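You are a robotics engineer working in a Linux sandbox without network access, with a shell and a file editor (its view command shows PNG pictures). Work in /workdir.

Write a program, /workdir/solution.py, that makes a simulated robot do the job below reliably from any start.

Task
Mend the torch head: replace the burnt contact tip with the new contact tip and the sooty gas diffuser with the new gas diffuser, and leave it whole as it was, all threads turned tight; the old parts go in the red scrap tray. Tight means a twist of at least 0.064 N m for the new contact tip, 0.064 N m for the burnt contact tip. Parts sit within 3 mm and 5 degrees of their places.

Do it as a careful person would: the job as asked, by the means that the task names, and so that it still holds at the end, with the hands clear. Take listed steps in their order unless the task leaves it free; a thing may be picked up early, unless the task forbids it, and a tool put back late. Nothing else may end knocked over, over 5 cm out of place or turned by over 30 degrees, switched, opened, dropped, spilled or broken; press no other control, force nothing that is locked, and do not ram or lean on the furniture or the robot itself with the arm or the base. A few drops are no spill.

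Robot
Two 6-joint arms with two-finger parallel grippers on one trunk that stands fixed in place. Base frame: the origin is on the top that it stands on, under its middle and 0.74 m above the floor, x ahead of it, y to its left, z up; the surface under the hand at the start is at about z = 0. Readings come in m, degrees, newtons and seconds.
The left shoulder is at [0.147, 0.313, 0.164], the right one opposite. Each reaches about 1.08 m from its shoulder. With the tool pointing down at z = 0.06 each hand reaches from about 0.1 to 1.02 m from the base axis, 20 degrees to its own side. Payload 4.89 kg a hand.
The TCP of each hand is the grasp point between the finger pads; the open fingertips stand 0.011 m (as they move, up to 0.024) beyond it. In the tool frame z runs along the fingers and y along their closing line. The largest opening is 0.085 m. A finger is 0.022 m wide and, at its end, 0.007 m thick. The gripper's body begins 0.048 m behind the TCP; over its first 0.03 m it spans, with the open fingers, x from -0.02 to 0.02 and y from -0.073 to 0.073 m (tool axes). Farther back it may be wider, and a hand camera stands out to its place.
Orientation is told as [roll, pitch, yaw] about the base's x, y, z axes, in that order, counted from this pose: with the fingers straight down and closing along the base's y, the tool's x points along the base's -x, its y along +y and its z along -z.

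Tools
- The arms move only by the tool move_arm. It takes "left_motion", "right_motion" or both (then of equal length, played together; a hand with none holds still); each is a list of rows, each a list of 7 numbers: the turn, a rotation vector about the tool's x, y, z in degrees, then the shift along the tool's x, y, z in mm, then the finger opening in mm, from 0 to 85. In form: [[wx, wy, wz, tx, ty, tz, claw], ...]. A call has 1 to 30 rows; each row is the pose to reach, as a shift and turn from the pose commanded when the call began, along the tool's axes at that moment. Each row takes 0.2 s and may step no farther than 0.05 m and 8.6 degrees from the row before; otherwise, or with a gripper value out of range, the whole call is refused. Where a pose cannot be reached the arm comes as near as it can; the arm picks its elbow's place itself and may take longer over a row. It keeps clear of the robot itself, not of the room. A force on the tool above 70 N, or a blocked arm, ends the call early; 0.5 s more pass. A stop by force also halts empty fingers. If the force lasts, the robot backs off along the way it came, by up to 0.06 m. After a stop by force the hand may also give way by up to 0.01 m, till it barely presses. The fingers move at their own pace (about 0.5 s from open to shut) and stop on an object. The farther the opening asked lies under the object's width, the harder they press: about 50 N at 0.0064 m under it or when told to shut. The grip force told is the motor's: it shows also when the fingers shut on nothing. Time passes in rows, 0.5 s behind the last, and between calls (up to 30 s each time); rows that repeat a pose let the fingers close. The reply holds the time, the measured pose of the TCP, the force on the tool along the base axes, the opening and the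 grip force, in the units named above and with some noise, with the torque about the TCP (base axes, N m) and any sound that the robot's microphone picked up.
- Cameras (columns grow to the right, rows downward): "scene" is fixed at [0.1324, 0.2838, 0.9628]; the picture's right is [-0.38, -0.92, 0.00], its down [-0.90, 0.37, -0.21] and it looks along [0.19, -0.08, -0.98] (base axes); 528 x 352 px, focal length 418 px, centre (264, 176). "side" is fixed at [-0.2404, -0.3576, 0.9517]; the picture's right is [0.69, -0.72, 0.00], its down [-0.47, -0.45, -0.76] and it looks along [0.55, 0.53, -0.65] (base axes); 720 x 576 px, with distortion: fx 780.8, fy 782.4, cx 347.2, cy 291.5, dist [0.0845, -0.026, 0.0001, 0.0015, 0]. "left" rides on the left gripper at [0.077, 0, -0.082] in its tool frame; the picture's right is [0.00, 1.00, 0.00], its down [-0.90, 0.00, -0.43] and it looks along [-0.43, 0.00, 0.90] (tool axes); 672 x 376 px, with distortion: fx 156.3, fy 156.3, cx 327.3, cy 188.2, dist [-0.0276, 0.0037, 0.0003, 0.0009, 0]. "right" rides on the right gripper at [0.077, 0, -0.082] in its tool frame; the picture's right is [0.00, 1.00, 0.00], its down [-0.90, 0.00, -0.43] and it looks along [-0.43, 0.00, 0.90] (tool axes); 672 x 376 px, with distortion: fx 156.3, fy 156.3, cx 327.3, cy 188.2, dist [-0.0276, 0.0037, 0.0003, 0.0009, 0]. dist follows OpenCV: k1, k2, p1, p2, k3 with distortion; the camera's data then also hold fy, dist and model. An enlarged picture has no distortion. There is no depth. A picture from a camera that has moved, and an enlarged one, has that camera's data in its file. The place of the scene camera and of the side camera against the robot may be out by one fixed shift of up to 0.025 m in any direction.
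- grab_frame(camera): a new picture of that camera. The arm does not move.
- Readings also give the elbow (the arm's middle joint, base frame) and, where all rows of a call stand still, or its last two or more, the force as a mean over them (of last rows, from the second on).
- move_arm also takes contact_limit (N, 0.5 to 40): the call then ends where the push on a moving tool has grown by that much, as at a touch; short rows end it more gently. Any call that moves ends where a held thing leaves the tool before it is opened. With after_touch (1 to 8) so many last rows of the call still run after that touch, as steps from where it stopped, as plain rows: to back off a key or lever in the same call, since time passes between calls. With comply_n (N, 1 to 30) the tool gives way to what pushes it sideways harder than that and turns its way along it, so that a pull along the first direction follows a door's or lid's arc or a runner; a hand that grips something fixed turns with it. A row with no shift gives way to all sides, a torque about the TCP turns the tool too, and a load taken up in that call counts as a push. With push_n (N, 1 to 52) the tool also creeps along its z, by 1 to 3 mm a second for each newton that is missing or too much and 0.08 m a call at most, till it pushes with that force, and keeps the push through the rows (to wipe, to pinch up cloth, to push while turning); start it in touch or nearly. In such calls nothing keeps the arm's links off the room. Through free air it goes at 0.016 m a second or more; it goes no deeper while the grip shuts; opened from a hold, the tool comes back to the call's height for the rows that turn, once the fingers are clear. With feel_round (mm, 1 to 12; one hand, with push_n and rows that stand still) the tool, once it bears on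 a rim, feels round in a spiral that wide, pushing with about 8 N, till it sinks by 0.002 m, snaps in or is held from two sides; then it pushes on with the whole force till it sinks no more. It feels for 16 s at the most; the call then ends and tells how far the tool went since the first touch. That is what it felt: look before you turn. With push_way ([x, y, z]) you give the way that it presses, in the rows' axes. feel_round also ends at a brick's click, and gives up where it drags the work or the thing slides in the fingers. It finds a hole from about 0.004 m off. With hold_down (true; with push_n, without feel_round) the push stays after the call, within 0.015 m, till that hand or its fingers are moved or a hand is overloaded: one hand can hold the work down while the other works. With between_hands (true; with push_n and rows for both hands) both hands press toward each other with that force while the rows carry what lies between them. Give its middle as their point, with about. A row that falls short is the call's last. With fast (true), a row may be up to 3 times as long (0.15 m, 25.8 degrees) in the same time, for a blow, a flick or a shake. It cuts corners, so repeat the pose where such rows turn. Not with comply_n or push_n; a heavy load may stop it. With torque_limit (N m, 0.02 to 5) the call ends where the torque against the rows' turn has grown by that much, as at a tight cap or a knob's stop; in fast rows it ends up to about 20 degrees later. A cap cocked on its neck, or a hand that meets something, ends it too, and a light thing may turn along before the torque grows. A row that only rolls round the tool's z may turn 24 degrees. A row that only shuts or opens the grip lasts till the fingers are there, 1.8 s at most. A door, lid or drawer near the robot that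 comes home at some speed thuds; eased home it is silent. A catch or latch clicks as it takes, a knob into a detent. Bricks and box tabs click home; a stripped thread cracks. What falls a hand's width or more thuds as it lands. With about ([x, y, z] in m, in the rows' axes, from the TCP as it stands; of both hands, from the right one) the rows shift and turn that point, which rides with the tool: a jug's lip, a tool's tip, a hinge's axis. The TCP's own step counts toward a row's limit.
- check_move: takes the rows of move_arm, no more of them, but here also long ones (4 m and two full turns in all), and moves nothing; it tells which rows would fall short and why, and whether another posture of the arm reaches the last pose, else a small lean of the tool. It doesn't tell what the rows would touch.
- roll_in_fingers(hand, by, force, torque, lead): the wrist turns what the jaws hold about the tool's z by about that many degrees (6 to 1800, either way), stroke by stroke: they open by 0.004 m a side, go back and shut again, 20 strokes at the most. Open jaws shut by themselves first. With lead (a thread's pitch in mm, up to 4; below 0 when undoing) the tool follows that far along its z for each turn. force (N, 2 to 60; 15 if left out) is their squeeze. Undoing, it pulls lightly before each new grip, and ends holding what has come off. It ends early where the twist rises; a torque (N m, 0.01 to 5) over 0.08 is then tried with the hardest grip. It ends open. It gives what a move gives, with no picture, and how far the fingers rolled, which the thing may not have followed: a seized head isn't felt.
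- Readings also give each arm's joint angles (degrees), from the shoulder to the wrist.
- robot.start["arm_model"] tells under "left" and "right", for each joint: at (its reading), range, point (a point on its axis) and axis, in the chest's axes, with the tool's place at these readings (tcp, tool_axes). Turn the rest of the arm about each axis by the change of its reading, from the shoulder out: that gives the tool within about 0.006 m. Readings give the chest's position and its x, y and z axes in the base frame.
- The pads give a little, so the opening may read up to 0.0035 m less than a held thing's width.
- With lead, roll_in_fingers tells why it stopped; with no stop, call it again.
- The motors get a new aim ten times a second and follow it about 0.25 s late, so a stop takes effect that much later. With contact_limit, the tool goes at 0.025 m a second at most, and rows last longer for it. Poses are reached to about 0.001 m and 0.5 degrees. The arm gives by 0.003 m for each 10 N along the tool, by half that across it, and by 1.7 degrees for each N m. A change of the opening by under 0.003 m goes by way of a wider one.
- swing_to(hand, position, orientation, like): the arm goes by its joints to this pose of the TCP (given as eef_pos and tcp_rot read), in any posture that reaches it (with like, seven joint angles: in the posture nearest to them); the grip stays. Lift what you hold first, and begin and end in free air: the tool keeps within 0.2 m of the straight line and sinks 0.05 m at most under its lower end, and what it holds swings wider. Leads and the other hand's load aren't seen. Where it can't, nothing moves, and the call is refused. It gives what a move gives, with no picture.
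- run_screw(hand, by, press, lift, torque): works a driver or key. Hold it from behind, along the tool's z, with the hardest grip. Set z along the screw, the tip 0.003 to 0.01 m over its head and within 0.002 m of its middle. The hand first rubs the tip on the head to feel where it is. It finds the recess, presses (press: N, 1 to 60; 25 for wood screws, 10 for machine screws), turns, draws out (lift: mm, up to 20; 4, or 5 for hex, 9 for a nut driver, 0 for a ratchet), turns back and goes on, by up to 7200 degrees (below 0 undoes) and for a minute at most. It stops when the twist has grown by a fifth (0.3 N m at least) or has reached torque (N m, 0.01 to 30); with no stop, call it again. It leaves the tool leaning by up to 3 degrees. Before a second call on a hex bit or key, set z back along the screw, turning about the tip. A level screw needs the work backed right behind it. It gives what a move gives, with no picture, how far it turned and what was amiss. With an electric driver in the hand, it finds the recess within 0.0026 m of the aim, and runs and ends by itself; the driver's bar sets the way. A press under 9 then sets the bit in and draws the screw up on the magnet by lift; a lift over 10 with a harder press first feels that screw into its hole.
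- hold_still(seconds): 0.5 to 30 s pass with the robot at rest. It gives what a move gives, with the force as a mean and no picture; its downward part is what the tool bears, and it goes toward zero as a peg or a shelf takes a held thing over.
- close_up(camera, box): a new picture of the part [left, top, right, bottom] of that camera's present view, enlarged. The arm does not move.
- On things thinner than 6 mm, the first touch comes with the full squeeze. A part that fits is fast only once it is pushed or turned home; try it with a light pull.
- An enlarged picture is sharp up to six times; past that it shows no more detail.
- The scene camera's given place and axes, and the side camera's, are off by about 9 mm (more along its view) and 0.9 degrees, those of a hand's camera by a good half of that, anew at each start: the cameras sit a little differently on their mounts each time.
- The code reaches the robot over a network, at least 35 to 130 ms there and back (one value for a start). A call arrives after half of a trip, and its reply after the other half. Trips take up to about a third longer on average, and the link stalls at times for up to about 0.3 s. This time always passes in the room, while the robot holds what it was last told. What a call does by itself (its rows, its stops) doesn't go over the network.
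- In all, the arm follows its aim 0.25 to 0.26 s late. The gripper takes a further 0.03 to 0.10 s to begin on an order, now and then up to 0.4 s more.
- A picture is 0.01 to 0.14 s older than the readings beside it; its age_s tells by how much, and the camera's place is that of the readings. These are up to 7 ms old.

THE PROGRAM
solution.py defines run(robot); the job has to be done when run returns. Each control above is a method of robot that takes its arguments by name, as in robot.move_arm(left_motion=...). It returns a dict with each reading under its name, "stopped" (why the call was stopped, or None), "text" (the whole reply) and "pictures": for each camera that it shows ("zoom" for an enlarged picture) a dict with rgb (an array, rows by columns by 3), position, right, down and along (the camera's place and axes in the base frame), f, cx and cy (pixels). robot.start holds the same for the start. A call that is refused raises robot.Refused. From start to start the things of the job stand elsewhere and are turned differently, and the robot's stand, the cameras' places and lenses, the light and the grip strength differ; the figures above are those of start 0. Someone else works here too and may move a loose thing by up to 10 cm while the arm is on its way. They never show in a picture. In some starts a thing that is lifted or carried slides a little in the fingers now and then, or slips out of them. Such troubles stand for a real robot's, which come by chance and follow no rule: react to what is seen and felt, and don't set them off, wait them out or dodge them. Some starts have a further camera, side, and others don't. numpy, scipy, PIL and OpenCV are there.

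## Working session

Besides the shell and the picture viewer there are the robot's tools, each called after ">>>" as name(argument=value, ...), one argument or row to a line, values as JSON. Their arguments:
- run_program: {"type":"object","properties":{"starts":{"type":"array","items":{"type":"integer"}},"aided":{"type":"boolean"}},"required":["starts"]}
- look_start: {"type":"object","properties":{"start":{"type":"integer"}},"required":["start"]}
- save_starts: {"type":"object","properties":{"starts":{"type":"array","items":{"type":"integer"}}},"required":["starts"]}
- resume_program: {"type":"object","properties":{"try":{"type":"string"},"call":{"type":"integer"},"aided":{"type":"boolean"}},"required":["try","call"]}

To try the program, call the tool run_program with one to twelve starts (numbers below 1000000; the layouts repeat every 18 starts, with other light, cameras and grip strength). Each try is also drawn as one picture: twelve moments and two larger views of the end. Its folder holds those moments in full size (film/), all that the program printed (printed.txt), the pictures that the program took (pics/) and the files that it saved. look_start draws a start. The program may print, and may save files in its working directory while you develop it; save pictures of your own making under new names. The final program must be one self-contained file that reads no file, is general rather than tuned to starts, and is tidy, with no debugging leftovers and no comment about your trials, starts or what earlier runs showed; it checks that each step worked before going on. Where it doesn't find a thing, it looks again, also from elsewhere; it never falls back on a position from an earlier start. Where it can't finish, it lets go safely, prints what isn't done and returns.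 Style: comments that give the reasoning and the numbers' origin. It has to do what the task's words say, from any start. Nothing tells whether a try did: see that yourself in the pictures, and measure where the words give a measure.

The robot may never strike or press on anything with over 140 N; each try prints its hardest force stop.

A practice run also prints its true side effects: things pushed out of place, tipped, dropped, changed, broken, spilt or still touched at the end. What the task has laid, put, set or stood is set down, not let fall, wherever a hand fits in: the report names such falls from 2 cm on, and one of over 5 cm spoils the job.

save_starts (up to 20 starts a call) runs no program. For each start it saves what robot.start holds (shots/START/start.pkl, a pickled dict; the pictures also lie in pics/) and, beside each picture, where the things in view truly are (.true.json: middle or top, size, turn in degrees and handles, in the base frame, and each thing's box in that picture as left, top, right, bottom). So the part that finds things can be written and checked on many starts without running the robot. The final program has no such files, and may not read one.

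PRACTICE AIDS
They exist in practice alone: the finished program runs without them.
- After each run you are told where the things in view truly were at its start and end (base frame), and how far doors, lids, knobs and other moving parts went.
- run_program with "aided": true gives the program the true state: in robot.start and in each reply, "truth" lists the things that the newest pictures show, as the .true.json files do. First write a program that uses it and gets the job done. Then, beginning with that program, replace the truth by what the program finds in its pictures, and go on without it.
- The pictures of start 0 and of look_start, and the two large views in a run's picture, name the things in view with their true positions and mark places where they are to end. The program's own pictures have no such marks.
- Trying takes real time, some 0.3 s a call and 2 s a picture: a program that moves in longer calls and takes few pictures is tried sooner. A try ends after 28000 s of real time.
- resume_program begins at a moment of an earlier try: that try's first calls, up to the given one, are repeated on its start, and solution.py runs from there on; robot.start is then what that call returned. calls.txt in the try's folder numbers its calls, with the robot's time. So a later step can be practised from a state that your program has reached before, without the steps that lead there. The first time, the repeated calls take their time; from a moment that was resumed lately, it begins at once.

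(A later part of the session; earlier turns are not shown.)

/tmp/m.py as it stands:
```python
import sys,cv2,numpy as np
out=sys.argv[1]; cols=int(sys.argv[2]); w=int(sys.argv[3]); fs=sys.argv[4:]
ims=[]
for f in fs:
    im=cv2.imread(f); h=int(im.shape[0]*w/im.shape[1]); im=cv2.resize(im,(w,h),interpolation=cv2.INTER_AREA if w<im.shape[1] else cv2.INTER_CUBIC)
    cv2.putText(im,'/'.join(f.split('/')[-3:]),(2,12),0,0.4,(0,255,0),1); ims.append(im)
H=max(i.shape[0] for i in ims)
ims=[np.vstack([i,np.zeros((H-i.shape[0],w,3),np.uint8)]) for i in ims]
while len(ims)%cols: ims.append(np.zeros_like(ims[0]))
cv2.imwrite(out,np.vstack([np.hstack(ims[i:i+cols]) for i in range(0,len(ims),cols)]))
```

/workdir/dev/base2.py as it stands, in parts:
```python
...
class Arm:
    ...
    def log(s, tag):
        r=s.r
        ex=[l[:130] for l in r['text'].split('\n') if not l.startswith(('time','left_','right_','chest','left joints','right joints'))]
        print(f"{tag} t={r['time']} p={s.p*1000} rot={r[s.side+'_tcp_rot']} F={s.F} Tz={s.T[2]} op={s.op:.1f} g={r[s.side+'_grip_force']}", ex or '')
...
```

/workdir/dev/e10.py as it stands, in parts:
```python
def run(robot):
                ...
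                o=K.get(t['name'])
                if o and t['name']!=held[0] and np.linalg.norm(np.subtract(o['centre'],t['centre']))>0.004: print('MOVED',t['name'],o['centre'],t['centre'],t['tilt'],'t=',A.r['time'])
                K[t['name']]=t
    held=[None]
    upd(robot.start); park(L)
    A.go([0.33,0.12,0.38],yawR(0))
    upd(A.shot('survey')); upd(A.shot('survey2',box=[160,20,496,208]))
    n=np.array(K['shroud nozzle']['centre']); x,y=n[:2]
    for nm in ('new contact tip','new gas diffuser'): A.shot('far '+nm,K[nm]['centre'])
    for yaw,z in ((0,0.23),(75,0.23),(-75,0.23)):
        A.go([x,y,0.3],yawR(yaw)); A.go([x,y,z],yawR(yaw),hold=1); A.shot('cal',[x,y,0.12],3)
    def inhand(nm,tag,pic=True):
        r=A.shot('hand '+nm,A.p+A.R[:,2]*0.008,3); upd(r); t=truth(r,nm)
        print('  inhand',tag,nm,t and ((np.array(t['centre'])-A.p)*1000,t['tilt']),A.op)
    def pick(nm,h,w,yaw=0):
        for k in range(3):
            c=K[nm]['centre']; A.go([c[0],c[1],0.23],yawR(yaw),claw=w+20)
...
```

```bash
cd /workdir; for D in $(ls -d runs/012*); do echo == $D; grep -E "MOVED|LYING|left the|reach|skip|thud" $D/log.txt | cut -c1-250; grep inhand $D/log.txt | sed 's/  inhand //; s/array//; s/new contact //; s/new gas //; s/shroud //; s/ gas diffuser//; s/[ ]\+/ /g' | tr '\n' ';' | cut -c1-1200; echo; done; head -2 runs/012_start0/log.txt
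```

```text
== runs/012_start0
MOVED blue hose plug [0.551, -0.275, 0.008] [0.219, -0.275, 0.008] 91 t= 35.2
MOVED black hose plug [0.551, -0.334, 0.007] [0.219, -0.334, 0.007] 92 t= 35.2
MOVED blue hose plug [0.219, -0.275, 0.008] [0.551, -0.275, 0.008] 91 t= 42.0
MOVED blue hose plug [0.551, -0.275, 0.008] [0.219, -0.275, 0.008] 91 t= 42.0
MOVED black hose plug [0.219, -0.334, 0.007] [0.551, -0.334, 0.007] 90 t= 42.0
MOVED black hose plug [0.551, -0.334, 0.007] [0.219, -0.334, 0.007] 92 t= 42.0
MOVED blue hose plug [0.219, -0.275, 0.008] [0.551, -0.275, 0.008] 91 t= 58.7
MOVED black hose plug [0.219, -0.334, 0.007] [0.551, -0.334, 0.007] 90 t= 58.7
MOVED blue hose plug [0.551, -0.275, 0.008] [0.219, -0.275, 0.008] 91 t= 66.4
MOVED black hose plug [0.551, -0.334, 0.007] [0.219, -0.334, 0.007] 92 t= 66.4
MOVED blue hose plug [0.219, -0.275, 0.008] [0.551, -0.275, 0.008] 91 t= 66.4
MOVED black hose plug [0.219, -0.334, 0.007] [0.551, -0.334, 0.007] 90 t= 66.4
skip new contact tip
MOVED blue hose plug [0.551, -0.275, 0.008] [0.219, -0.275, 0.008] 91 t= 93.8
MOVED black hose plug [0.551, -0.334, 0.007] [0.219, -0.334, 0.007] 92 t= 93.8
MOVED blue hose plug [0.219, -0.275, 0.008] [0.551, -0.275, 0.008] 91 t= 103.0
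MOVED blue hose plug [0.551, -0.275, 0.008] [0.219, -0.275, 0.008] 91 t= 103.0
MOVED black hose plug [0.219, -0.334, 0.007] [0.551, -0.334, 0.007] 90 t= 103.0
MOVED black hose plug [0.551, -0.334, 0.007] [0.219, -0.334, 0.007] 92 t= 103.0
MOVED blue hose plug [0.219, -0.275, 0.008] [0.551, -0.275, 0.008] 91 t= 109.6
MOVED blue hose plug [0.551, -0.275, 0.008] [0.219, -0.275, 0.008] 91 t= 109.6
MOVED black hose plug [0.219, -0.334, 0.007] [0.551, -0.334, 0.007] 90 t= 109.6
MOVED black hose plug [0.551, -0.334, 0.007] [0.219, -0.334, 0.007] 92 t= 109.6
MOVED blue hose plug [0.219, -0.275, 0.008] [0.551, -0.275, 0.008] 91 t= 116.3
MOVED blue hose plug [0.551, -0.275, 0.008] [0.219, -0.275, 0.008] 91 t= 116.3
MOVED black hose plug [0.219, -0.334, 0.007] [0.551, -0.334, 0.007] 90 t= 116.3
MOVED black hose plug [0.551, -0.334, 0.007] [0.219, -0.334, 0.007] 92 t= 116.3
MOVED blue hose plug [0.219, -0.275, 0.008] [0.551, -0.275, 0.008] 91 t= 116.3
MOVED blue hose plug [0.551, -0.275, 0.008] [0.219, -0.275, 0.008] 91 t= 116.3
MOVED black hose plug [0.219, -0.334, 0.007] [0.551, -0.334, 0.007] 90 t= 116.3
MOVED black hose plug [0.551, -0.334, 0.007] [0.219, -0.334, 0.007] 92 t= 116.3
skip new contact tip
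MOVED blue hose plug [0.219, -0.275, 0.008] [0.551, -0.275, 0.008] 91 t= 142.4
MOVED blue hose plug [0.551, -0.275, 0.008] [0.219, -0.275, 0.008] 91 t= 142.4
MOVED black hose plug [0.219, -0.334, 0.007] [0.551, -0.334, 0.007] 90 t= 142.4
MOVED black hose plug [0.551, -0.334, 0.007] [0.219, -0.334, 0.007] 92 t= 142.4
MOVED blue hose plug [0.219, -0.275, 0.008] [0.551, -0.275, 0.008] 91 t= 151.4
MOVED blue hose plug [0.551, -0.275, 0.008] [0.219, -0.275, 0.008] 91 t= 151.4
MOVED black hose plug [0.219, -0.334, 0.007] [0.551, -0.334, 0.007] 90 t= 151.4
MOVED black hose plug [0.551, -0.334, 0.007] [0.219, -0.334, 0.007] 92 t= 151.4
None t=157.9 p=[ 403.9 -101.3  238.7] rot=[0.0, 0.2, -83.9] F=[-0.2  0.8  0.5] Tz=0.01 op=20.7 g=0.1 ['heard: thud', 'stopped in row 13 (right hand): the held thing left the tool; the commanded pose is now the measured one']
MOVED blue hose plug [0.219, -0.275, 0.008] [0.551, -0.275, 0.008] 91 t= 157.9
MOVED blue hose plug [0.551, -0.275, 0.008] [0.219, -0.275, 0.008] 91 t= 157.9
MOVED black hose plug [0.219, -0.334, 0.007] [0.551, -0.334, 0.007] 90 t= 157.9
MOVED black hose plug [0.551, -0.334, 0.007] [0.219, -0.334, 0.007] 92 t= 157.9
MOVED blue hose plug [0.219, -0.275, 0.008] [0.551, -0.275, 0.008] 91 t= 157.9
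MOVED blue hose plug [0.551, -0.275, 0.008] [0.219, -0.275, 0.008] 91 t= 157.9
MOVED black hose plug [0.219, -0.334, 0.007] [0.551, -0.334, 0.007] 90 t= 157.9
MOVED black hose plug [0.551, -0.334, 0.007] [0.219, -0.334, 0.007] 92 t= 157.9
lifted nozzle (([-0.4, 0. , -6. ]), 0) 27.400000000000002;carried nozzle (([ 0.2, -0.3, -6.8]), 0) 27.400000000000002;lifted sooty (([ -0.1, -0.1, -16.5]), 0) 20.7;carried sooty (([ -0.3, -0.4, -15.2]), 0) 20.7;lifted diffuser (([ 0.4, 0.2, -16.2]), 0) 20.299999999999997;torch diffuser (([ -0.5, -0.4, -15.9]), 0) 20.299999999999997;carried diffuser (([ -0.6, 0.2, -17.4]), 0) 20.299999999999997;lifted nozzle (([-0.3, 0.5, -7.4]), 0) 26.4;torch nozzle (([-0.2, -0.4, -7. ]), 0) 26.4;carried nozzle (([ 0.1, -0.2, -6.1]), 0) 26.4;lifted diffuser (([ 0.3, 0.3, -16.4]), 0) 20.6;torch diffuser (([ 0.2, -0.2, -15.9]), 0) 20.6;carried diffuser (([ -0.1, -0.1, -16.2]), 1) 20.6;lifted nozzle (([ 0.1, -1. , -7.1]), 0) 26.5;torch nozzle (([ 1.1, 0.8, -6.6]), 0) 26.5;carried nozzle (([ 11.1, 43.3, -224.7]), 90) 20.7;

== runs/012_start1
MOVED blue hose plug [0.219, -0.325, 0.008] [0.551, -0.325, 0.008] 91 t= 34.0
MOVED black hose plug [0.219, -0.384, 0.007] [0.551, -0.384, 0.007] 90 t= 34.0
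MOVED blue hose plug [0.551, -0.325, 0.008] [0.219, -0.325, 0.008] 91 t= 40.4
MOVED black hose plug [0.551, -0.384, 0.007] [0.219, -0.384, 0.007] 92 t= 40.4
MOVED blue hose plug [0.219, -0.325, 0.008] [0.551, -0.325, 0.008] 91 t= 40.4
MOVED black hose plug [0.219, -0.384, 0.007] [0.551, -0.384, 0.007] 90 t= 40.4
MOVED blue hose plug [0.551, -0.325, 0.008] [0.219, -0.325, 0.008] 91 t= 63.8
MOVED black hose plug [0.551, -0.384, 0.007] [0.219, -0.384, 0.007] 92 t= 63.8
MOVED blue hose plug [0.219, -0.325, 0.008] [0.551, -0.325, 0.008] 91 t= 72.8
MOVED blue hose plug [0.551, -0.325, 0.008] [0.219, -0.325, 0.008] 91 t= 72.8
MOVED black hose plug [0.219, -0.384, 0.007] [0.551, -0.384, 0.007] 90 t= 72.8
MOVED black hose plug [0.551, -0.384, 0.007] [0.219, -0.384, 0.007] 92 t= 72.8
MOVED blue hose plug [0.219, -0.325, 0.008] [0.551, -0.325, 0.008] 91 t= 76.8
MOVED blue hose plug [0.551, -0.325, 0.008] [0.219, -0.325, 0.008] 91 t= 76.8
MOVED black hose plug [0.219, -0.384, 0.007] [0.551, -0.384, 0.007] 90 t= 76.8
MOVED black hose plug [0.551, -0.384, 0.007] [0.219, -0.384, 0.007] 92 t= 76.8
MOVED blue hose plug [0.219, -0.325, 0.008] [0.551, -0.325, 0.008] 91 t= 83.7
MOVED blue hose plug [0.551, -0.325, 0.008] [0.219, -0.325, 0.008] 91 t= 83.7
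MOVED black hose plug [0.219, -0.384, 0.007] [0.551, -0.384, 0.007] 90 t= 83.7
MOVED black hose plug [0.551, -0.384, 0.007] [0.219, -0.384, 0.007] 92 t= 83.7
MOVED blue hose plug [0.219, -0.325, 0.008] [0.551, -0.325, 0.008] 91 t= 83.7
MOVED blue hose plug [0.551, -0.325, 0.008] [0.219, -0.325, 0.008] 91 t= 83.7
MOVED black hose plug [0.219, -0.384, 0.007] [0.551, -0.384, 0.007] 90 t= 83.7
MOVED black hose plug [0.551, -0.384, 0.007] [0.219, -0.384, 0.007] 92 t= 83.7
skip new gas diffuser
MOVED blue hose plug [0.219, -0.325, 0.008] [0.551, -0.325, 0.008] 91 t= 86.5
MOVED black hose plug [0.219, -0.384, 0.007] [0.551, -0.384, 0.007] 90 t= 86.5
MOVED blue hose plug [0.551, -0.325, 0.008] [0.219, -0.325, 0.008] 91 t= 93.9
MOVED black hose plug [0.551, -0.384, 0.007] [0.219, -0.384, 0.007] 92 t= 93.9
MOVED blue hose plug [0.219, -0.325, 0.008] [0.551, -0.325, 0.008] 91 t= 93.9
MOVED black hose plug [0.219, -0.384, 0.007] [0.551, -0.384, 0.007] 90 t= 93.9
MOVED blue hose plug [0.551, -0.325, 0.008] [0.219, -0.325, 0.008] 91 t= 98.7
MOVED black hose plug [0.551, -0.384, 0.007] [0.219, -0.384, 0.007] 92 t= 98.7
MOVED blue hose plug [0.219, -0.325, 0.008] [0.551, -0.325, 0.008] 91 t= 98.7
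MOVED black hose plug [0.219, -0.384, 0.007] [0.551, -0.384, 0.007] 90 t= 98.7
MOVED blue hose plug [0.551, -0.325, 0.008] [0.219, -0.325, 0.008] 91 t= 105.2
MOVED black hose plug [0.551, -0.384, 0.007] [0.219, -0.384, 0.007] 92 t= 105.2
MOVED blue hose plug [0.219, -0.325, 0.008] [0.551, -0.325, 0.008] 91 t= 105.2
MOVED black hose plug [0.219, -0.384, 0.007] [0.551, -0.384, 0.007] 90 t= 105.2
MOVED blue hose plug [0.551, -0.325, 0.008] [0.219, -0.325, 0.008] 91 t= 105.2
MOVED black hose plug [0.551, -0.384, 0.007] [0.219, -0.384, 0.007] 92 t= 105.2
MOVED blue hose plug [0.219, -0.325, 0.008] [0.551, -0.325, 0.008] 91 t= 105.2
MOVED black hose plug [0.219, -0.384, 0.007] [0.551, -0.384, 0.007] 90 t= 105.2
MOVED blue hose plug [0.551, -0.325, 0.008] [0.219, -0.325, 0.008] 91 t= 108.2
MOVED black hose plug [0.551, -0.384, 0.007] [0.219, -0.384, 0.007] 92 t= 108.2
MOVED blue hose plug [0.219, -0.325, 0.008] [0.551, -0.325, 0.008] 91 t= 114.4
MOVED blue hose plug [0.551, -0.325, 0.008] [0.219, -0.325, 0.008] 91 t= 114.4
MOVED black hose plug [0.219, -0.384, 0.007] [0.551, -0.384, 0.007] 90 t= 114.4
MOVED black hose plug [0.551, -0.384, 0.007] [0.219, -0.384, 0.007] 92 t= 114.4
MOVED blue hose plug [0.219, -0.325, 0.008] [0.551, -0.325, 0.008] 91 t= 118.2
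MOVED blue hose plug [0.551, -0.325, 0.008] [0.219, -0.325, 0.008] 91 t= 118.2
MOVED black hose plug [0.219, -0.384, 0.007] [0.551, -0.384, 0.007] 90 t= 118.2
MOVED black hose plug [0.551, -0.384, 0.007] [0.219, -0.384, 0.007] 92 t= 118.2
MOVED blue hose plug [0.219, -0.325, 0.008] [0.551, -0.325, 0.008] 91 t= 124.8
MOVED blue hose plug [0.551, -0.325, 0.008] [0.219, -0.325, 0.008] 91 t= 124.8
MOVED black hose plug [0.219, -0.384, 0.007] [0.551, -0.384, 0.007] 90 t= 124.8
MOVED black hose plug [0.551, -0.384, 0.007] [0.219, -0.384, 0.007] 92 t= 124.8
MOVED blue hose plug [0.219, -0.325, 0.008] [0.551, -0.325, 0.008] 91 t= 124.8
MOVED blue hose plug [0.551, -0.325, 0.008] [0.219, -0.325, 0.008] 91 t= 124.8
MOVED black hose plug [0.219, -0.384, 0.007] [0.551, -0.384, 0.007] 90 t= 124.8
MOVED black hose plug [0.551, -0.384, 0.007] [0.219, -0.384, 0.007] 92 t= 124.8
skip new gas diffuser
MOVED blue hose plug [0.219, -0.325, 0.008] [0.551, -0.325, 0.008] 91 t= 127.7
MOVED black hose plug [0.219, -0.384, 0.007] [0.551, -0.384, 0.007] 90 t= 127.7
MOVED blue hose plug [0.551, -0.325, 0.008] [0.219, -0.325, 0.008] 91 t= 135.0
MOVED black hose plug [0.551, -0.384, 0.007] [0.219, -0.384, 0.007] 92 t= 135.0
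MOVED blue hose plug [0.219, -0.325, 0.008] [0.551, -0.325, 0.008] 91 t= 135.0
MOVED black hose plug [0.219, -0.384, 0.007] [0.551, -0.384, 0.007] 90 t= 135.0
MOVED blue hose plug [0.551, -0.325, 0.008] [0.219, -0.325, 0.008] 91 t= 139.8
MOVED black hose plug [0.551, -0.384, 0.007] [0.219, -0.384, 0.007] 92 t= 139.8
MOVED blue hose plug [0.219, -0.325, 0.008] [0.551, -0.325, 0.008] 91 t= 139.8
MOVED black hose plug [0.219, -0.384, 0.007] [0.551, -0.384, 0.007] 90 t= 139.8
MOVED blue hose plug [0.551, -0.325, 0.008] [0.219, -0.325, 0.008] 91 t= 146.4
MOVED black hose plug [0.551, -0.384, 0.007] [0.219, -0.384, 0.007] 92 t= 146.4
MOVED blue hose plug [0.219, -0.325, 0.008] [0.551, -0.325, 0.008] 91 t= 146.4
MOVED black hose plug [0.219, -0.384, 0.007] [0.551, -0.384, 0.007] 90 t= 146.4
MOVED blue hose plug [0.551, -0.325, 0.008] [0.219, -0.325, 0.008] 91 t= 146.4
MOVED black hose plug [0.551, -0.384, 0.007] [0.219, -0.384, 0.007] 92 t= 146.4
MOVED blue hose plug [0.219, -0.325, 0.008] [0.551, -0.325, 0.008] 91 t= 146.4
MOVED black hose plug [0.219, -0.384, 0.007] [0.551, -0.384, 0.007] 90 t= 146.4
lifted nozzle (([-0.3, -0.1, -7.1]), 0) 27.2;carried nozzle (([-0.1, 0. , -7. ]), 0) 27.2;lifted sooty (([ 0.5, -0.4, -16.6]), 0) 20.1;carried sooty (([ 1. , -0.2, -16.8]), 0) 20.1;lifted tip (([ 0. , 0.1, -15.5]), 0) 12.0;torch tip (([ 1. , 0.3, -15.5]), 1) 11.799999999999999;carried tip (([ 0. , 0.6, -16.1]), 0) 11.799999999999999;lifted nozzle (([ 0.1, 0. , -7.3]), 0) 27.3;torch nozzle (([-0.6, 0.3, -7.7]), 0) 27.3;carried nozzle (([ 0. , -0.4, -7.8]), 0) 27.3;lifted tip (([ -0.2, 0.1, -17.8]), 0) 11.700000000000001;torch tip (([ -0.4, -0.3, -17.3]), 0) 11.700000000000001;carried tip (([ 0.4, 0. , -18.2]), 0) 11.700000000000001;lifted nozzle (([-0.4, 0.3, -7.2]), 0) 27.400000000000002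;torch nozzle (([-0.1, -0.1, -6.9]), 1) 27.400000000000002;carried nozzle (([ 0.4, 0. , -6.7]), 0) 27.400000000000002;

== runs/012_start10
MOVED blue hose plug [0.501, -0.275, 0.008] [0.169, -0.275, 0.008] 91 t= 32.0
MOVED black hose plug [0.501, -0.334, 0.007] [0.169, -0.334, 0.007] 92 t= 32.0
MOVED blue hose plug [0.169, -0.275, 0.008] [0.501, -0.275, 0.008] 91 t= 38.4
MOVED black hose plug [0.169, -0.334, 0.007] [0.501, -0.334, 0.007] 90 t= 38.4
MOVED blue hose plug [0.501, -0.275, 0.008] [0.169, -0.275, 0.008] 91 t= 38.4
MOVED black hose plug [0.501, -0.334, 0.007] [0.169, -0.334, 0.007] 92 t= 38.4
MOVED blue hose plug [0.169, -0.275, 0.008] [0.501, -0.275, 0.008] 91 t= 52.8
MOVED black hose plug [0.169, -0.334, 0.007] [0.501, -0.334, 0.007] 90 t= 52.8
MOVED blue hose plug [0.501, -0.275, 0.008] [0.169, -0.275, 0.008] 91 t= 59.5
MOVED black hose plug [0.501, -0.334, 0.007] [0.169, -0.334, 0.007] 92 t= 59.5
MOVED blue hose plug [0.169, -0.275, 0.008] [0.501, -0.275, 0.008] 91 t= 59.5
MOVED black hose plug [0.169, -0.334, 0.007] [0.501, -0.334, 0.007] 90 t= 59.5
skip new contact tip
MOVED blue hose plug [0.501, -0.275, 0.008] [0.169, -0.275, 0.008] 91 t= 63.5
MOVED black hose plug [0.501, -0.334, 0.007] [0.169, -0.334, 0.007] 92 t= 63.5
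MOVED blue hose plug [0.169, -0.275, 0.008] [0.501, -0.275, 0.008] 91 t= 63.5
MOVED black hose plug [0.169, -0.334, 0.007] [0.501, -0.334, 0.007] 90 t= 63.5
MOVED blue hose plug [0.501, -0.275, 0.008] [0.169, -0.275, 0.008] 91 t= 72.2
MOVED black hose plug [0.501, -0.334, 0.007] [0.169, -0.334, 0.007] 92 t= 72.2
MOVED blue hose plug [0.169, -0.275, 0.008] [0.501, -0.275, 0.008] 91 t= 72.2
MOVED black hose plug [0.169, -0.334, 0.007] [0.501, -0.334, 0.007] 90 t= 72.2
MOVED blue hose plug [0.501, -0.275, 0.008] [0.169, -0.275, 0.008] 91 t= 77.5
MOVED black hose plug [0.501, -0.334, 0.007] [0.169, -0.334, 0.007] 92 t= 77.5
MOVED blue hose plug [0.169, -0.275, 0.008] [0.501, -0.275, 0.008] 91 t= 77.5
MOVED black hose plug [0.169, -0.334, 0.007] [0.501, -0.334, 0.007] 90 t= 77.5
MOVED blue hose plug [0.501, -0.275, 0.008] [0.169, -0.275, 0.008] 91 t= 84.3
MOVED black hose plug [0.501, -0.334, 0.007] [0.169, -0.334, 0.007] 92 t= 84.3
MOVED blue hose plug [0.169, -0.275, 0.008] [0.501, -0.275, 0.008] 91 t= 84.3
MOVED black hose plug [0.169, -0.334, 0.007] [0.501, -0.334, 0.007] 90 t= 84.3
MOVED blue hose plug [0.501, -0.275, 0.008] [0.169, -0.275, 0.008] 91 t= 84.3
MOVED black hose plug [0.501, -0.334, 0.007] [0.169, -0.334, 0.007] 92 t= 84.3
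MOVED blue hose plug [0.169, -0.275, 0.008] [0.501, -0.275, 0.008] 91 t= 84.3
MOVED black hose plug [0.169, -0.334, 0.007] [0.501, -0.334, 0.007] 90 t= 84.3
MOVED blue hose plug [0.501, -0.275, 0.008] [0.169, -0.275, 0.008] 91 t= 88.4
MOVED black hose plug [0.501, -0.334, 0.007] [0.169, -0.334, 0.007] 92 t= 88.4
MOVED blue hose plug [0.169, -0.275, 0.008] [0.501, -0.275, 0.008] 91 t= 96.1
MOVED black hose plug [0.169, -0.334, 0.007] [0.501, -0.334, 0.007] 90 t= 96.1
MOVED blue hose plug [0.501, -0.275, 0.008] [0.169, -0.275, 0.008] 91 t= 96.1
MOVED black hose plug [0.501, -0.334, 0.007] [0.169, -0.334, 0.007] 92 t= 96.1
None t=98.2 p=[361.1  63.7 240.4] rot=[-0.4, -0.1, 0.0] F=[-0.7 -0.1 -0.4] Tz=0.0 op=20.0 g=0.1 ['heard: thud', 'stopped in row 8 (right hand): the held thing left the tool; the commanded pose is now the measured one']
< truncated lines 178-255 >
...0.3, -8.2]), 0) 27.099999999999998;torch nozzle (([-0.6, -0.4, -7. ]), 0) 27.099999999999998;carried nozzle (([-0.3, 0.5, -7.7]), 0) 27.099999999999998;

== runs/012_start16
MOVED blue hose plug [0.219, -0.375, 0.008] [0.551, -0.375, 0.008] 91 t= 36.7
MOVED blue hose plug [0.551, -0.375, 0.008] [0.219, -0.375, 0.008] 91 t= 43.9
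MOVED blue hose plug [0.219, -0.375, 0.008] [0.551, -0.375, 0.008] 91 t= 43.9
MOVED blue hose plug [0.551, -0.375, 0.008] [0.219, -0.375, 0.008] 91 t= 58.7
skip new contact tip
skip new gas diffuser
MOVED blue hose plug [0.219, -0.375, 0.008] [0.551, -0.375, 0.008] 91 t= 69.0
MOVED black hose plug [0.219, -0.434, 0.007] [0.551, -0.434, 0.007] 90 t= 69.0
MOVED blue hose plug [0.551, -0.375, 0.008] [0.219, -0.375, 0.008] 91 t= 78.5
MOVED black hose plug [0.551, -0.434, 0.007] [0.219, -0.434, 0.007] 92 t= 78.5
MOVED blue hose plug [0.219, -0.375, 0.008] [0.551, -0.375, 0.008] 91 t= 78.5
MOVED blue hose plug [0.551, -0.375, 0.008] [0.219, -0.375, 0.008] 91 t= 84.1
MOVED blue hose plug [0.219, -0.375, 0.008] [0.551, -0.375, 0.008] 91 t= 84.1
MOVED blue hose plug [0.551, -0.375, 0.008] [0.219, -0.375, 0.008] 91 t= 92.0
MOVED blue hose plug [0.219, -0.375, 0.008] [0.551, -0.375, 0.008] 91 t= 92.0
MOVED blue hose plug [0.551, -0.375, 0.008] [0.219, -0.375, 0.008] 91 t= 92.0
MOVED blue hose plug [0.219, -0.375, 0.008] [0.551, -0.375, 0.008] 91 t= 92.0
skip new contact tip
skip new gas diffuser
MOVED blue hose plug [0.551, -0.375, 0.008] [0.219, -0.375, 0.008] 91 t= 94.5
MOVED blue hose plug [0.219, -0.375, 0.008] [0.551, -0.375, 0.008] 91 t= 94.5
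MOVED black hose plug [0.219, -0.434, 0.007] [0.551, -0.434, 0.007] 90 t= 94.5
MOVED blue hose plug [0.551, -0.375, 0.008] [0.219, -0.375, 0.008] 91 t= 104.5
MOVED black hose plug [0.551, -0.434, 0.007] [0.219, -0.434, 0.007] 92 t= 104.5
MOVED blue hose plug [0.219, -0.375, 0.008] [0.551, -0.375, 0.008] 91 t= 104.5
MOVED blue hose plug [0.551, -0.375, 0.008] [0.219, -0.375, 0.008] 91 t= 109.5
MOVED blue hose plug [0.219, -0.375, 0.008] [0.551, -0.375, 0.008] 91 t= 109.5
MOVED blue hose plug [0.551, -0.375, 0.008] [0.219, -0.375, 0.008] 91 t= 116.4
MOVED blue hose plug [0.219, -0.375, 0.008] [0.551, -0.375, 0.008] 91 t= 116.4
MOVED blue hose plug [0.551, -0.375, 0.008] [0.219, -0.375, 0.008] 91 t= 116.4
MOVED blue hose plug [0.219, -0.375, 0.008] [0.551, -0.375, 0.008] 91 t= 116.4
lifted nozzle (([-0.4, 0.1, -7.4]), 0) 27.400000000000002;carried nozzle (([-0.3, 0. , -6.9]), 0) 27.400000000000002;lifted sooty (([ 0.1, -0.4, -16.3]), 0) 20.2;carried sooty (([ 0.5, -0.1, -16. ]), 0) 20.2;lifted nozzle (([ 0.3, 0. , -7.5]), 0) 27.2;torch nozzle (([ 0. , -0.7, -7.7]), 0) 27.2;carried nozzle (([-0.2, 0.5, -6.9]), 0) 27.2;lifted nozzle (([ 0. , -0.3, -7.4]), 0) 27.099999999999998;torch nozzle (([ 0.8, -0.1, -6.7]), 0) 27.099999999999998;carried nozzle (([ 0.6, -0.3, -6.6]), 0) 27.099999999999998;

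== runs/012_start2
MOVED blue hose plug [0.219, -0.375, 0.008] [0.551, -0.375, 0.008] 91 t= 36.3
MOVED blue hose plug [0.551, -0.375, 0.008] [0.219, -0.375, 0.008] 91 t= 43.4
MOVED blue hose plug [0.219, -0.375, 0.008] [0.551, -0.375, 0.008] 91 t= 43.4
MOVED blue hose plug [0.551, -0.375, 0.008] [0.219, -0.375, 0.008] 91 t= 57.8
MOVED blue hose plug [0.219, -0.375, 0.008] [0.551, -0.375, 0.008] 91 t= 67.7
MOVED blue hose plug [0.551, -0.375, 0.008] [0.219, -0.375, 0.008] 91 t= 67.7
MOVED black hose plug [0.219, -0.434, 0.007] [0.551, -0.434, 0.007] 90 t= 67.7
MOVED black hose plug [0.551, -0.434, 0.007] [0.219, -0.434, 0.007] 92 t= 67.7
MOVED blue hose plug [0.219, -0.375, 0.008] [0.551, -0.375, 0.008] 91 t= 75.9
MOVED blue hose plug [0.551, -0.375, 0.008] [0.219, -0.375, 0.008] 91 t= 75.9
MOVED black hose plug [0.219, -0.434, 0.007] [0.551, -0.434, 0.007] 90 t= 75.9
MOVED black hose plug [0.551, -0.434, 0.007] [0.219, -0.434, 0.007] 92 t= 75.9
MOVED blue hose plug [0.219, -0.375, 0.008] [0.551, -0.375, 0.008] 91 t= 79.8
MOVED blue hose plug [0.551, -0.375, 0.008] [0.219, -0.375, 0.008] 91 t= 79.8
MOVED black hose plug [0.219, -0.434, 0.007] [0.551, -0.434, 0.007] 90 t= 79.8
MOVED black hose plug [0.551, -0.434, 0.007] [0.219, -0.434, 0.007] 92 t= 79.8
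MOVED blue hose plug [0.219, -0.375, 0.008] [0.551, -0.375, 0.008] 91 t= 86.9
MOVED blue hose plug [0.551, -0.375, 0.008] [0.219, -0.375, 0.008] 91 t= 86.9
MOVED black hose plug [0.219, -0.434, 0.007] [0.551, -0.434, 0.007] 90 t= 86.9
MOVED black hose plug [0.551, -0.434, 0.007] [0.219, -0.434, 0.007] 92 t= 86.9
MOVED blue hose plug [0.219, -0.375, 0.008] [0.551, -0.375, 0.008] 91 t= 86.9
MOVED blue hose plug [0.551, -0.375, 0.008] [0.219, -0.375, 0.008] 91 t= 86.9
MOVED black hose plug [0.219, -0.434, 0.007] [0.551, -0.434, 0.007] 90 t= 86.9
MOVED black hose plug [0.551, -0.434, 0.007] [0.219, -0.434, 0.007] 92 t= 86.9
MOVED blue hose plug [0.219, -0.375, 0.008] [0.551, -0.375, 0.008] 91 t= 114.8
MOVED black hose plug [0.219, -0.434, 0.007] [0.551, -0.434, 0.007] 90 t= 114.8
MOVED blue hose plug [0.551, -0.375, 0.008] [0.219, -0.375, 0.008] 91 t= 121.8
MOVED black hose plug [0.551, -0.434, 0.007] [0.219, -0.434, 0.007] 92 t= 121.8
MOVED blue hose plug [0.219, -0.375, 0.008] [0.551, -0.375, 0.008] 91 t= 121.8
MOVED blue hose plug [0.551, -0.375, 0.008] [0.219, -0.375, 0.008] 91 t= 128.0
MOVED blue hose plug [0.219, -0.375, 0.008] [0.551, -0.375, 0.008] 91 t= 128.0
MOVED blue hose plug [0.551, -0.375, 0.008] [0.219, -0.375, 0.008] 91 t= 134.8
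MOVED blue hose plug [0.219, -0.375, 0.008] [0.551, -0.375, 0.008] 91 t= 134.8
MOVED blue hose plug [0.551, -0.375, 0.008] [0.219, -0.375, 0.008] 91 t= 134.8
MOVED blue hose plug [0.219, -0.375, 0.008] [0.551, -0.375, 0.008] 91 t= 134.8
MOVED blue hose plug [0.551, -0.375, 0.008] [0.219, -0.375, 0.008] 91 t= 139.3
MOVED black hose plug [0.219, -0.434, 0.007] [0.551, -0.434, 0.007] 90 t= 139.3
MOVED black hose plug [0.551, -0.434, 0.007] [0.219, -0.434, 0.007] 92 t= 139.3
MOVED blue hose plug [0.219, -0.375, 0.008] [0.551, -0.375, 0.008] 91 t= 146.1
MOVED blue hose plug [0.551, -0.375, 0.008] [0.219, -0.375, 0.008] 91 t= 146.1
MOVED black hose plug [0.219, -0.434, 0.007] [0.551, -0.434, 0.007] 90 t= 146.1
MOVED black hose plug [0.551, -0.434, 0.007] [0.219, -0.434, 0.007] 92 t= 146.1
MOVED blue hose plug [0.219, -0.375, 0.008] [0.551, -0.375, 0.008] 91 t= 150.1
MOVED blue hose plug [0.551, -0.375, 0.008] [0.219, -0.375, 0.008] 91 t= 150.1
MOVED black hose plug [0.219, -0.434, 0.007] [0.551, -0.434, 0.007] 90 t= 150.1
MOVED black hose plug [0.551, -0.434, 0.007] [0.219, -0.434, 0.007] 92 t= 150.1
MOVED blue hose plug [0.219, -0.375, 0.008] [0.551, -0.375, 0.008] 91 t= 156.7
MOVED blue hose plug [0.551, -0.375, 0.008] [0.219, -0.375, 0.008] 91 t= 156.7
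MOVED black hose plug [0.219, -0.434, 0.007] [0.551, -0.434, 0.007] 90 t= 156.7
MOVED black hose plug [0.551, -0.434, 0.007] [0.219, -0.434, 0.007] 92 t= 156.7
MOVED blue hose plug [0.219, -0.375, 0.008] [0.551, -0.375, 0.008] 91 t= 156.7
MOVED blue hose plug [0.551, -0.375, 0.008] [0.219, -0.375, 0.008] 91 t= 156.7
MOVED black hose plug [0.219, -0.434, 0.007] [0.551, -0.434, 0.007] 90 t= 156.7
MOVED black hose plug [0.551, -0.434, 0.007] [0.219, -0.434, 0.007] 92 t= 156.7
MOVED blue hose plug [0.219, -0.375, 0.008] [0.551, -0.375, 0.008] 91 t= 183.8
MOVED black hose plug [0.219, -0.434, 0.007] [0.551, -0.434, 0.007] 90 t= 183.8
MOVED blue hose plug [0.551, -0.375, 0.008] [0.219, -0.375, 0.008] 91 t= 192.5
MOVED black hose plug [0.551, -0.434, 0.007] [0.219, -0.434, 0.007] 92 t= 192.5
MOVED blue hose plug [0.219, -0.375, 0.008] [0.551, -0.375, 0.008] 91 t= 192.5
MOVED blue hose plug [0.551, -0.375, 0.008] [0.219, -0.375, 0.008] 91 t= 198.6
MOVED blue hose plug [0.219, -0.375, 0.008] [0.551, -0.375, 0.008] 91 t= 198.6
MOVED blue hose plug [0.551, -0.375, 0.008] [0.219, -0.375, 0.008] 91 t= 205.4
MOVED blue hose plug [0.219, -0.375, 0.008] [0.551, -0.375, 0.008] 91 t= 205.4
MOVED blue hose plug [0.551, -0.375, 0.008] [0.219, -0.375, 0.008] 91 t= 205.4
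MOVED blue hose plug [0.219, -0.375, 0.008] [0.551, -0.375, 0.008] 91 t= 205.4
lifted nozzle (([-0.3, 0.3, -6.4]), 0) 27.099999999999998;carried nozzle (([-0.5, 0.4, -6.4]), 0) 27.099999999999998;lifted sooty (([ -0.4, 0.5, -15.6]), 0) 20.299999999999997;carried sooty (([ -0.1, -0.1, -15.1]), 0) 20.299999999999997;lifted tip (([ -0.2, -0.3, -16.5]), 1) 12.0;torch tip (([ -0.4, 0.2, -15.9]), 1) 12.0;carried tip (([ 0.3, 0.1, -16.1]), 1) 12.0;lifted diffuser (([ 0.6, -0.8, -15.8]), 1) 20.0;torch diffuser (([ 0.8, 0. , -15.9]), 0) 20.0;carried diffuser (([ 0.9, -0.1, -15.7]), 1) 20.0;lifted nozzle (([ 0. , 0. , -6.9]), 0) 27.400000000000002;torch nozzle (([ 0.2, -0.1, -7.2]), 0) 27.400000000000002;carried nozzle (([-0.2, 0.1, -7.2]), 0) 27.400000000000002;lifted tip (([ 0.6, 0.3, -16.9]), 0) 12.1;torch tip (([ 1.1, 0.3, -16.1]), 0) 12.1;carried tip (([ 1. , 0. , -16.7]), 1) 12.1;lifted diffuser (([ -0.6, -0.6, -16. ]), 0) 19.8;torch diffuser (([ -0.1, -0.4, -15.7]), 0) 19.8;carried diffuser (([ 0. , -0.1, -15.5]), 1) 19.8;lifted nozzle (([-0.3, 0. , -7.3]), 0) 27.400000000000002;torch nozzle (([-0.4, 0.2, -7.3]), 0) 27.400000000000002;carried nozzle (([ 0.7, 0. , -6.3]), 0) 27.400000000000002;

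== runs/012_start5
MOVED blue hose plug [0.501, -0.375, 0.008] [0.169, -0.375, 0.008] 91 t= 32.7
MOVED black hose plug [0.501, -0.434, 0.007] [0.17, -0.434, 0.007] 92 t= 32.7
MOVED blue hose plug [0.169, -0.375, 0.008] [0.501, -0.375, 0.008] 91 t= 39.5
MOVED black hose plug [0.17, -0.434, 0.007] [0.501, -0.434, 0.007] 90 t= 39.5
MOVED blue hose plug [0.501, -0.375, 0.008] [0.169, -0.375, 0.008] 91 t= 39.5
MOVED black hose plug [0.501, -0.434, 0.007] [0.17, -0.434, 0.007] 92 t= 39.5
MOVED blue hose plug [0.169, -0.375, 0.008] [0.501, -0.375, 0.008] 91 t= 54.9
MOVED black hose plug [0.17, -0.434, 0.007] [0.501, -0.434, 0.007] 90 t= 54.9
MOVED blue hose plug [0.501, -0.375, 0.008] [0.169, -0.375, 0.008] 91 t= 61.8
MOVED black hose plug [0.501, -0.434, 0.007] [0.17, -0.434, 0.007] 92 t= 61.8
MOVED blue hose plug [0.169, -0.375, 0.008] [0.501, -0.375, 0.008] 91 t= 61.8
MOVED black hose plug [0.17, -0.434, 0.007] [0.501, -0.434, 0.007] 90 t= 61.8
skip new gas diffuser
MOVED blue hose plug [0.501, -0.375, 0.008] [0.169, -0.375, 0.008] 91 t= 92.2
MOVED black hose plug [0.501, -0.434, 0.007] [0.17, -0.434, 0.007] 92 t= 92.2
MOVED blue hose plug [0.169, -0.375, 0.008] [0.501, -0.375, 0.008] 91 t= 100.2
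MOVED black hose plug [0.17, -0.434, 0.007] [0.501, -0.434, 0.007] 90 t= 100.2
MOVED blue hose plug [0.501, -0.375, 0.008] [0.169, -0.375, 0.008] 91 t= 100.2
MOVED black hose plug [0.501, -0.434, 0.007] [0.17, -0.434, 0.007] 92 t= 100.2
MOVED blue hose plug [0.169, -0.375, 0.008] [0.501, -0.375, 0.008] 91 t= 104.8
MOVED black hose plug [0.17, -0.434, 0.007] [0.501, -0.434, 0.007] 90 t= 104.8
MOVED blue hose plug [0.501, -0.375, 0.008] [0.169, -0.375, 0.008] 91 t= 104.8
MOVED black hose plug [0.501, -0.434, 0.007] [0.17, -0.434, 0.007] 92 t= 104.8
MOVED blue hose plug [0.169, -0.375, 0.008] [0.501, -0.375, 0.008] 91 t= 111.6
MOVED black hose plug [0.17, -0.434, 0.007] [0.501, -0.434, 0.007] 90 t= 111.6
MOVED blue hose plug [0.501, -0.375, 0.008] [0.169, -0.375, 0.008] 91 t= 111.6
MOVED black hose plug [0.501, -0.434, 0.007] [0.17, -0.434, 0.007] 92 t= 111.6
MOVED blue hose plug [0.169, -0.375, 0.008] [0.501, -0.375, 0.008] 91 t= 111.6
MOVED black hose plug [0.17, -0.434, 0.007] [0.501, -0.434, 0.007] 90 t= 111.6
MOVED blue hose plug [0.501, -0.375, 0.008] [0.169, -0.375, 0.008] 91 t= 111.6
MOVED black hose plug [0.501, -0.434, 0.007] [0.17, -0.434, 0.007] 92 t= 111.6
skip new gas diffuser
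MOVED blue hose plug [0.169, -0.375, 0.008] [0.501, -0.375, 0.008] 91 t= 139.0
MOVED black hose plug [0.17, -0.434, 0.007] [0.501, -0.434, 0.007] 90 t= 139.0
MOVED blue hose plug [0.501, -0.375, 0.008] [0.169, -0.375, 0.008] 91 t= 139.0
MOVED black hose plug [0.501, -0.434, 0.007] [0.17, -0.434, 0.007] 92 t= 139.0
MOVED blue hose plug [0.169, -0.375, 0.008] [0.501, -0.375, 0.008] 91 t= 146.3
MOVED black hose plug [0.17, -0.434, 0.007] [0.501, -0.434, 0.007] 90 t= 146.3
MOVED blue hose plug [0.501, -0.375, 0.008] [0.169, -0.375, 0.008] 91 t= 146.3
MOVED black hose plug [0.501, -0.434, 0.007] [0.17, -0.434, 0.007] 92 t= 146.3
MOVED blue hose plug [0.169, -0.375, 0.008] [0.501, -0.375, 0.008] 91 t= 150.7
MOVED black hose plug [0.17, -0.434, 0.007] [0.501, -0.434, 0.007] 90 t= 150.7
MOVED blue hose plug [0.501, -0.375, 0.008] [0.169, -0.375, 0.008] 91 t= 150.7
MOVED black hose plug [0.501, -0.434, 0.007] [0.17, -0.434, 0.007] 92 t= 150.7
MOVED blue hose plug [0.169, -0.375, 0.008] [0.501, -0.375, 0.008] 91 t= 157.6
MOVED black hose plug [0.17, -0.434, 0.007] [0.501, -0.434, 0.007] 90 t= 157.6
MOVED blue hose plug [0.501, -0.375, 0.008] [0.169, -0.375, 0.008] 91 t= 157.6
MOVED black hose plug [0.501, -0.434, 0.007] [0.17, -0.434, 0.007] 92 t= 157.6
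MOVED blue hose plug [0.169, -0.375, 0.008] [0.501, -0.375, 0.008] 91 t= 157.6
MOVED black hose plug [0.17, -0.434, 0.007] [0.501, -0.434, 0.007] 90 t= 157.6
MOVED blue hose plug [0.501, -0.375, 0.008] [0.169, -0.375, 0.008] 91 t= 157.6
MOVED black hose plug [0.501, -0.434, 0.007] [0.17, -0.434, 0.007] 92 t= 157.6
lifted nozzle (([-0.2, 0.6, -7.4]), 0) 27.099999999999998;carried nozzle (([ 0.2, 0.4, -6.5]), 1) 27.099999999999998;lifted sooty (([ -0.3, -0.1, -16.5]), 0) 20.5;carried sooty (([ 0. , 0.4, -15.8]), 1) 20.5;lifted tip (([ 0.3, 0.4, -15.7]), 0) 11.700000000000001;torch tip (([ -0.5, -0.2, -16.1]), 0) 11.700000000000001;carried tip (([ 0.7, -0.5, -15.7]), 0) 11.700000000000001;lifted nozzle (([ 0.6, 0. , -7.8]), 0) 26.9;torch nozzle (([ 0.5, -0.2, -6.9]), 0) 26.9;carried nozzle (([ 0.5, 0.3, -7.2]), 0) 26.9;lifted tip (([ 0.1, 0.2, -16.6]), 1) 11.5;torch tip (([ -0.8, 0. , -15.6]), 0) 11.5;carried tip (([ 0.7, -0.3, -16.1]), 1) 11.5;lifted nozzle (([-0.2, 0.1, -6.9]), 0) 27.0;torch nozzle (([ 0.2, 0. , -6.5]), 1) 27.0;carried nozzle (([-0.7, -0.1, -6.6]), 0) 27.0;

== runs/012_start7
MOVED blue hose plug [0.219, -0.375, 0.008] [0.551, -0.375, 0.008] 91 t= 53.1
MOVED blue hose plug [0.551, -0.375, 0.008] [0.219, -0.375, 0.008] 91 t= 60.3
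MOVED blue hose plug [0.219, -0.375, 0.008] [0.551, -0.375, 0.008] 91 t= 60.3
skip new contact tip
skip new gas diffuser
MOVED blue hose plug [0.551, -0.375, 0.008] [0.219, -0.375, 0.008] 91 t= 63.5
None t=72.9 p=[250.5  61.8 239.8] rot=[0.1, 0.4, -0.1] F=[-0.9  0.  -0.7] Tz=0.0 op=20.1 g=0.1 ['heard: thud']
skip new contact tip
skip new gas diffuser
skip shroud nozzle
lifted nozzle (([ 1. , 0. , -7.6]), 0) 26.9;carried nozzle (([ 0.9, 0. , -7.3]), 0) 26.9;lifted sooty (([ -0.2, -0.4, -17.2]), 1) 20.299999999999997;carried sooty (([ -0.8, -0.2, -16.7]), 0) 20.299999999999997;lifted nozzle (([ -0.5, 37.2, -224.8]), 88) 20.1;

park t=6.6 p=[-333.1  726.1  418.3] rot=[-0.2, 0.0, 125.3] F=[-0.5  0.2  0.8] Tz=0.04 op=85.4 g=0.1 
[-157.8, -0.8, 0.0, 80.2, 79.4, 89.8, -32.5] [0.0684, 0.4231, 0.5924]
```

```bash
cd /workdir
for s in 0 7 10 13; do echo == $s; grep -v hose runs/012_start$s/log.txt | grep -E -B3 "thud" | cut -c1-200;  grep -v hose runs/012_start$s/log.txt | grep MOVED; done; cat runs/012*/log.txt | grep -v hose | grep -E "MOVED|reach" | cut -c1-200
python3 - <<'E'
import pickle,cv2,numpy as np,glob
ims=[]
for s in (0,1,2,5,7,10,13,16):
    S=pickle.load(open(f'/workdir/runs/012_start{s}/shots.pkl','rb'))
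    im=cv2.imdecode(S[1]['pic']['rgb'],-1)[:,:,::-1]; ims.append(cv2.resize(im,(600,338)))
ims.append(np.zeros_like(ims[0]))
cv2.imwrite('/tmp/v/a.png',np.vstack([np.hstack(ims[i:i+3]) for i in (0,3,6)]))
E
```

```text
== 0
grip shroud nozzle t=148.0 p=[ 406.9 -159.    44.6] rot=[0.2, 0.0, -100.9] F=[ 0.  -0.6  0.3] Tz=0.01 op=26.5 g=48.3 
  inhand lifted shroud nozzle (array([ 0.1, -1. , -7.1]), 0) 26.5
  inhand torch shroud nozzle (array([ 1.1,  0.8, -6.6]), 0) 26.5
None t=157.9 p=[ 403.9 -101.3  238.7] rot=[0.0, 0.2, -83.9] F=[-0.2  0.8  0.5] Tz=0.01 op=20.7 g=0.1 ['heard: thud', 'stopped in row 13 (right hand): the held thing left the tool; the commanded pose i
== 7
skip new contact tip
skip new gas diffuser
grip shroud nozzle t=69.1 p=[249.4  61.6  45. ] rot=[0.0, 0.1, -0.1] F=[ 0.  -1.3  0.1] Tz=-0.01 op=27.0 g=45.2 
None t=72.9 p=[250.5  61.8 239.8] rot=[0.1, 0.4, -0.1] F=[-0.9  0.  -0.7] Tz=0.0 op=20.1 g=0.1 ['heard: thud']
== 10
  put [0.279, -0.024, 0.014] 0
grip shroud nozzle t=92.1 p=[ 410.8 -159.7   44.8] rot=[0.0, 0.0, 0.0] F=[-0.2  0.4  0.5] Tz=-0.01 op=26.5 g=27.9 
  inhand lifted shroud nozzle (array([ -1. ,  -0.2, -35.8]), 0) 26.200000000000003
None t=98.2 p=[361.1  63.7 240.4] rot=[-0.4, -0.1, 0.0] F=[-0.7 -0.1 -0.4] Tz=0.0 op=20.0 g=0.1 ['heard: thud', 'stopped in row 8 (right hand): the held thing left the tool; the commanded pose is now 
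== 13
```

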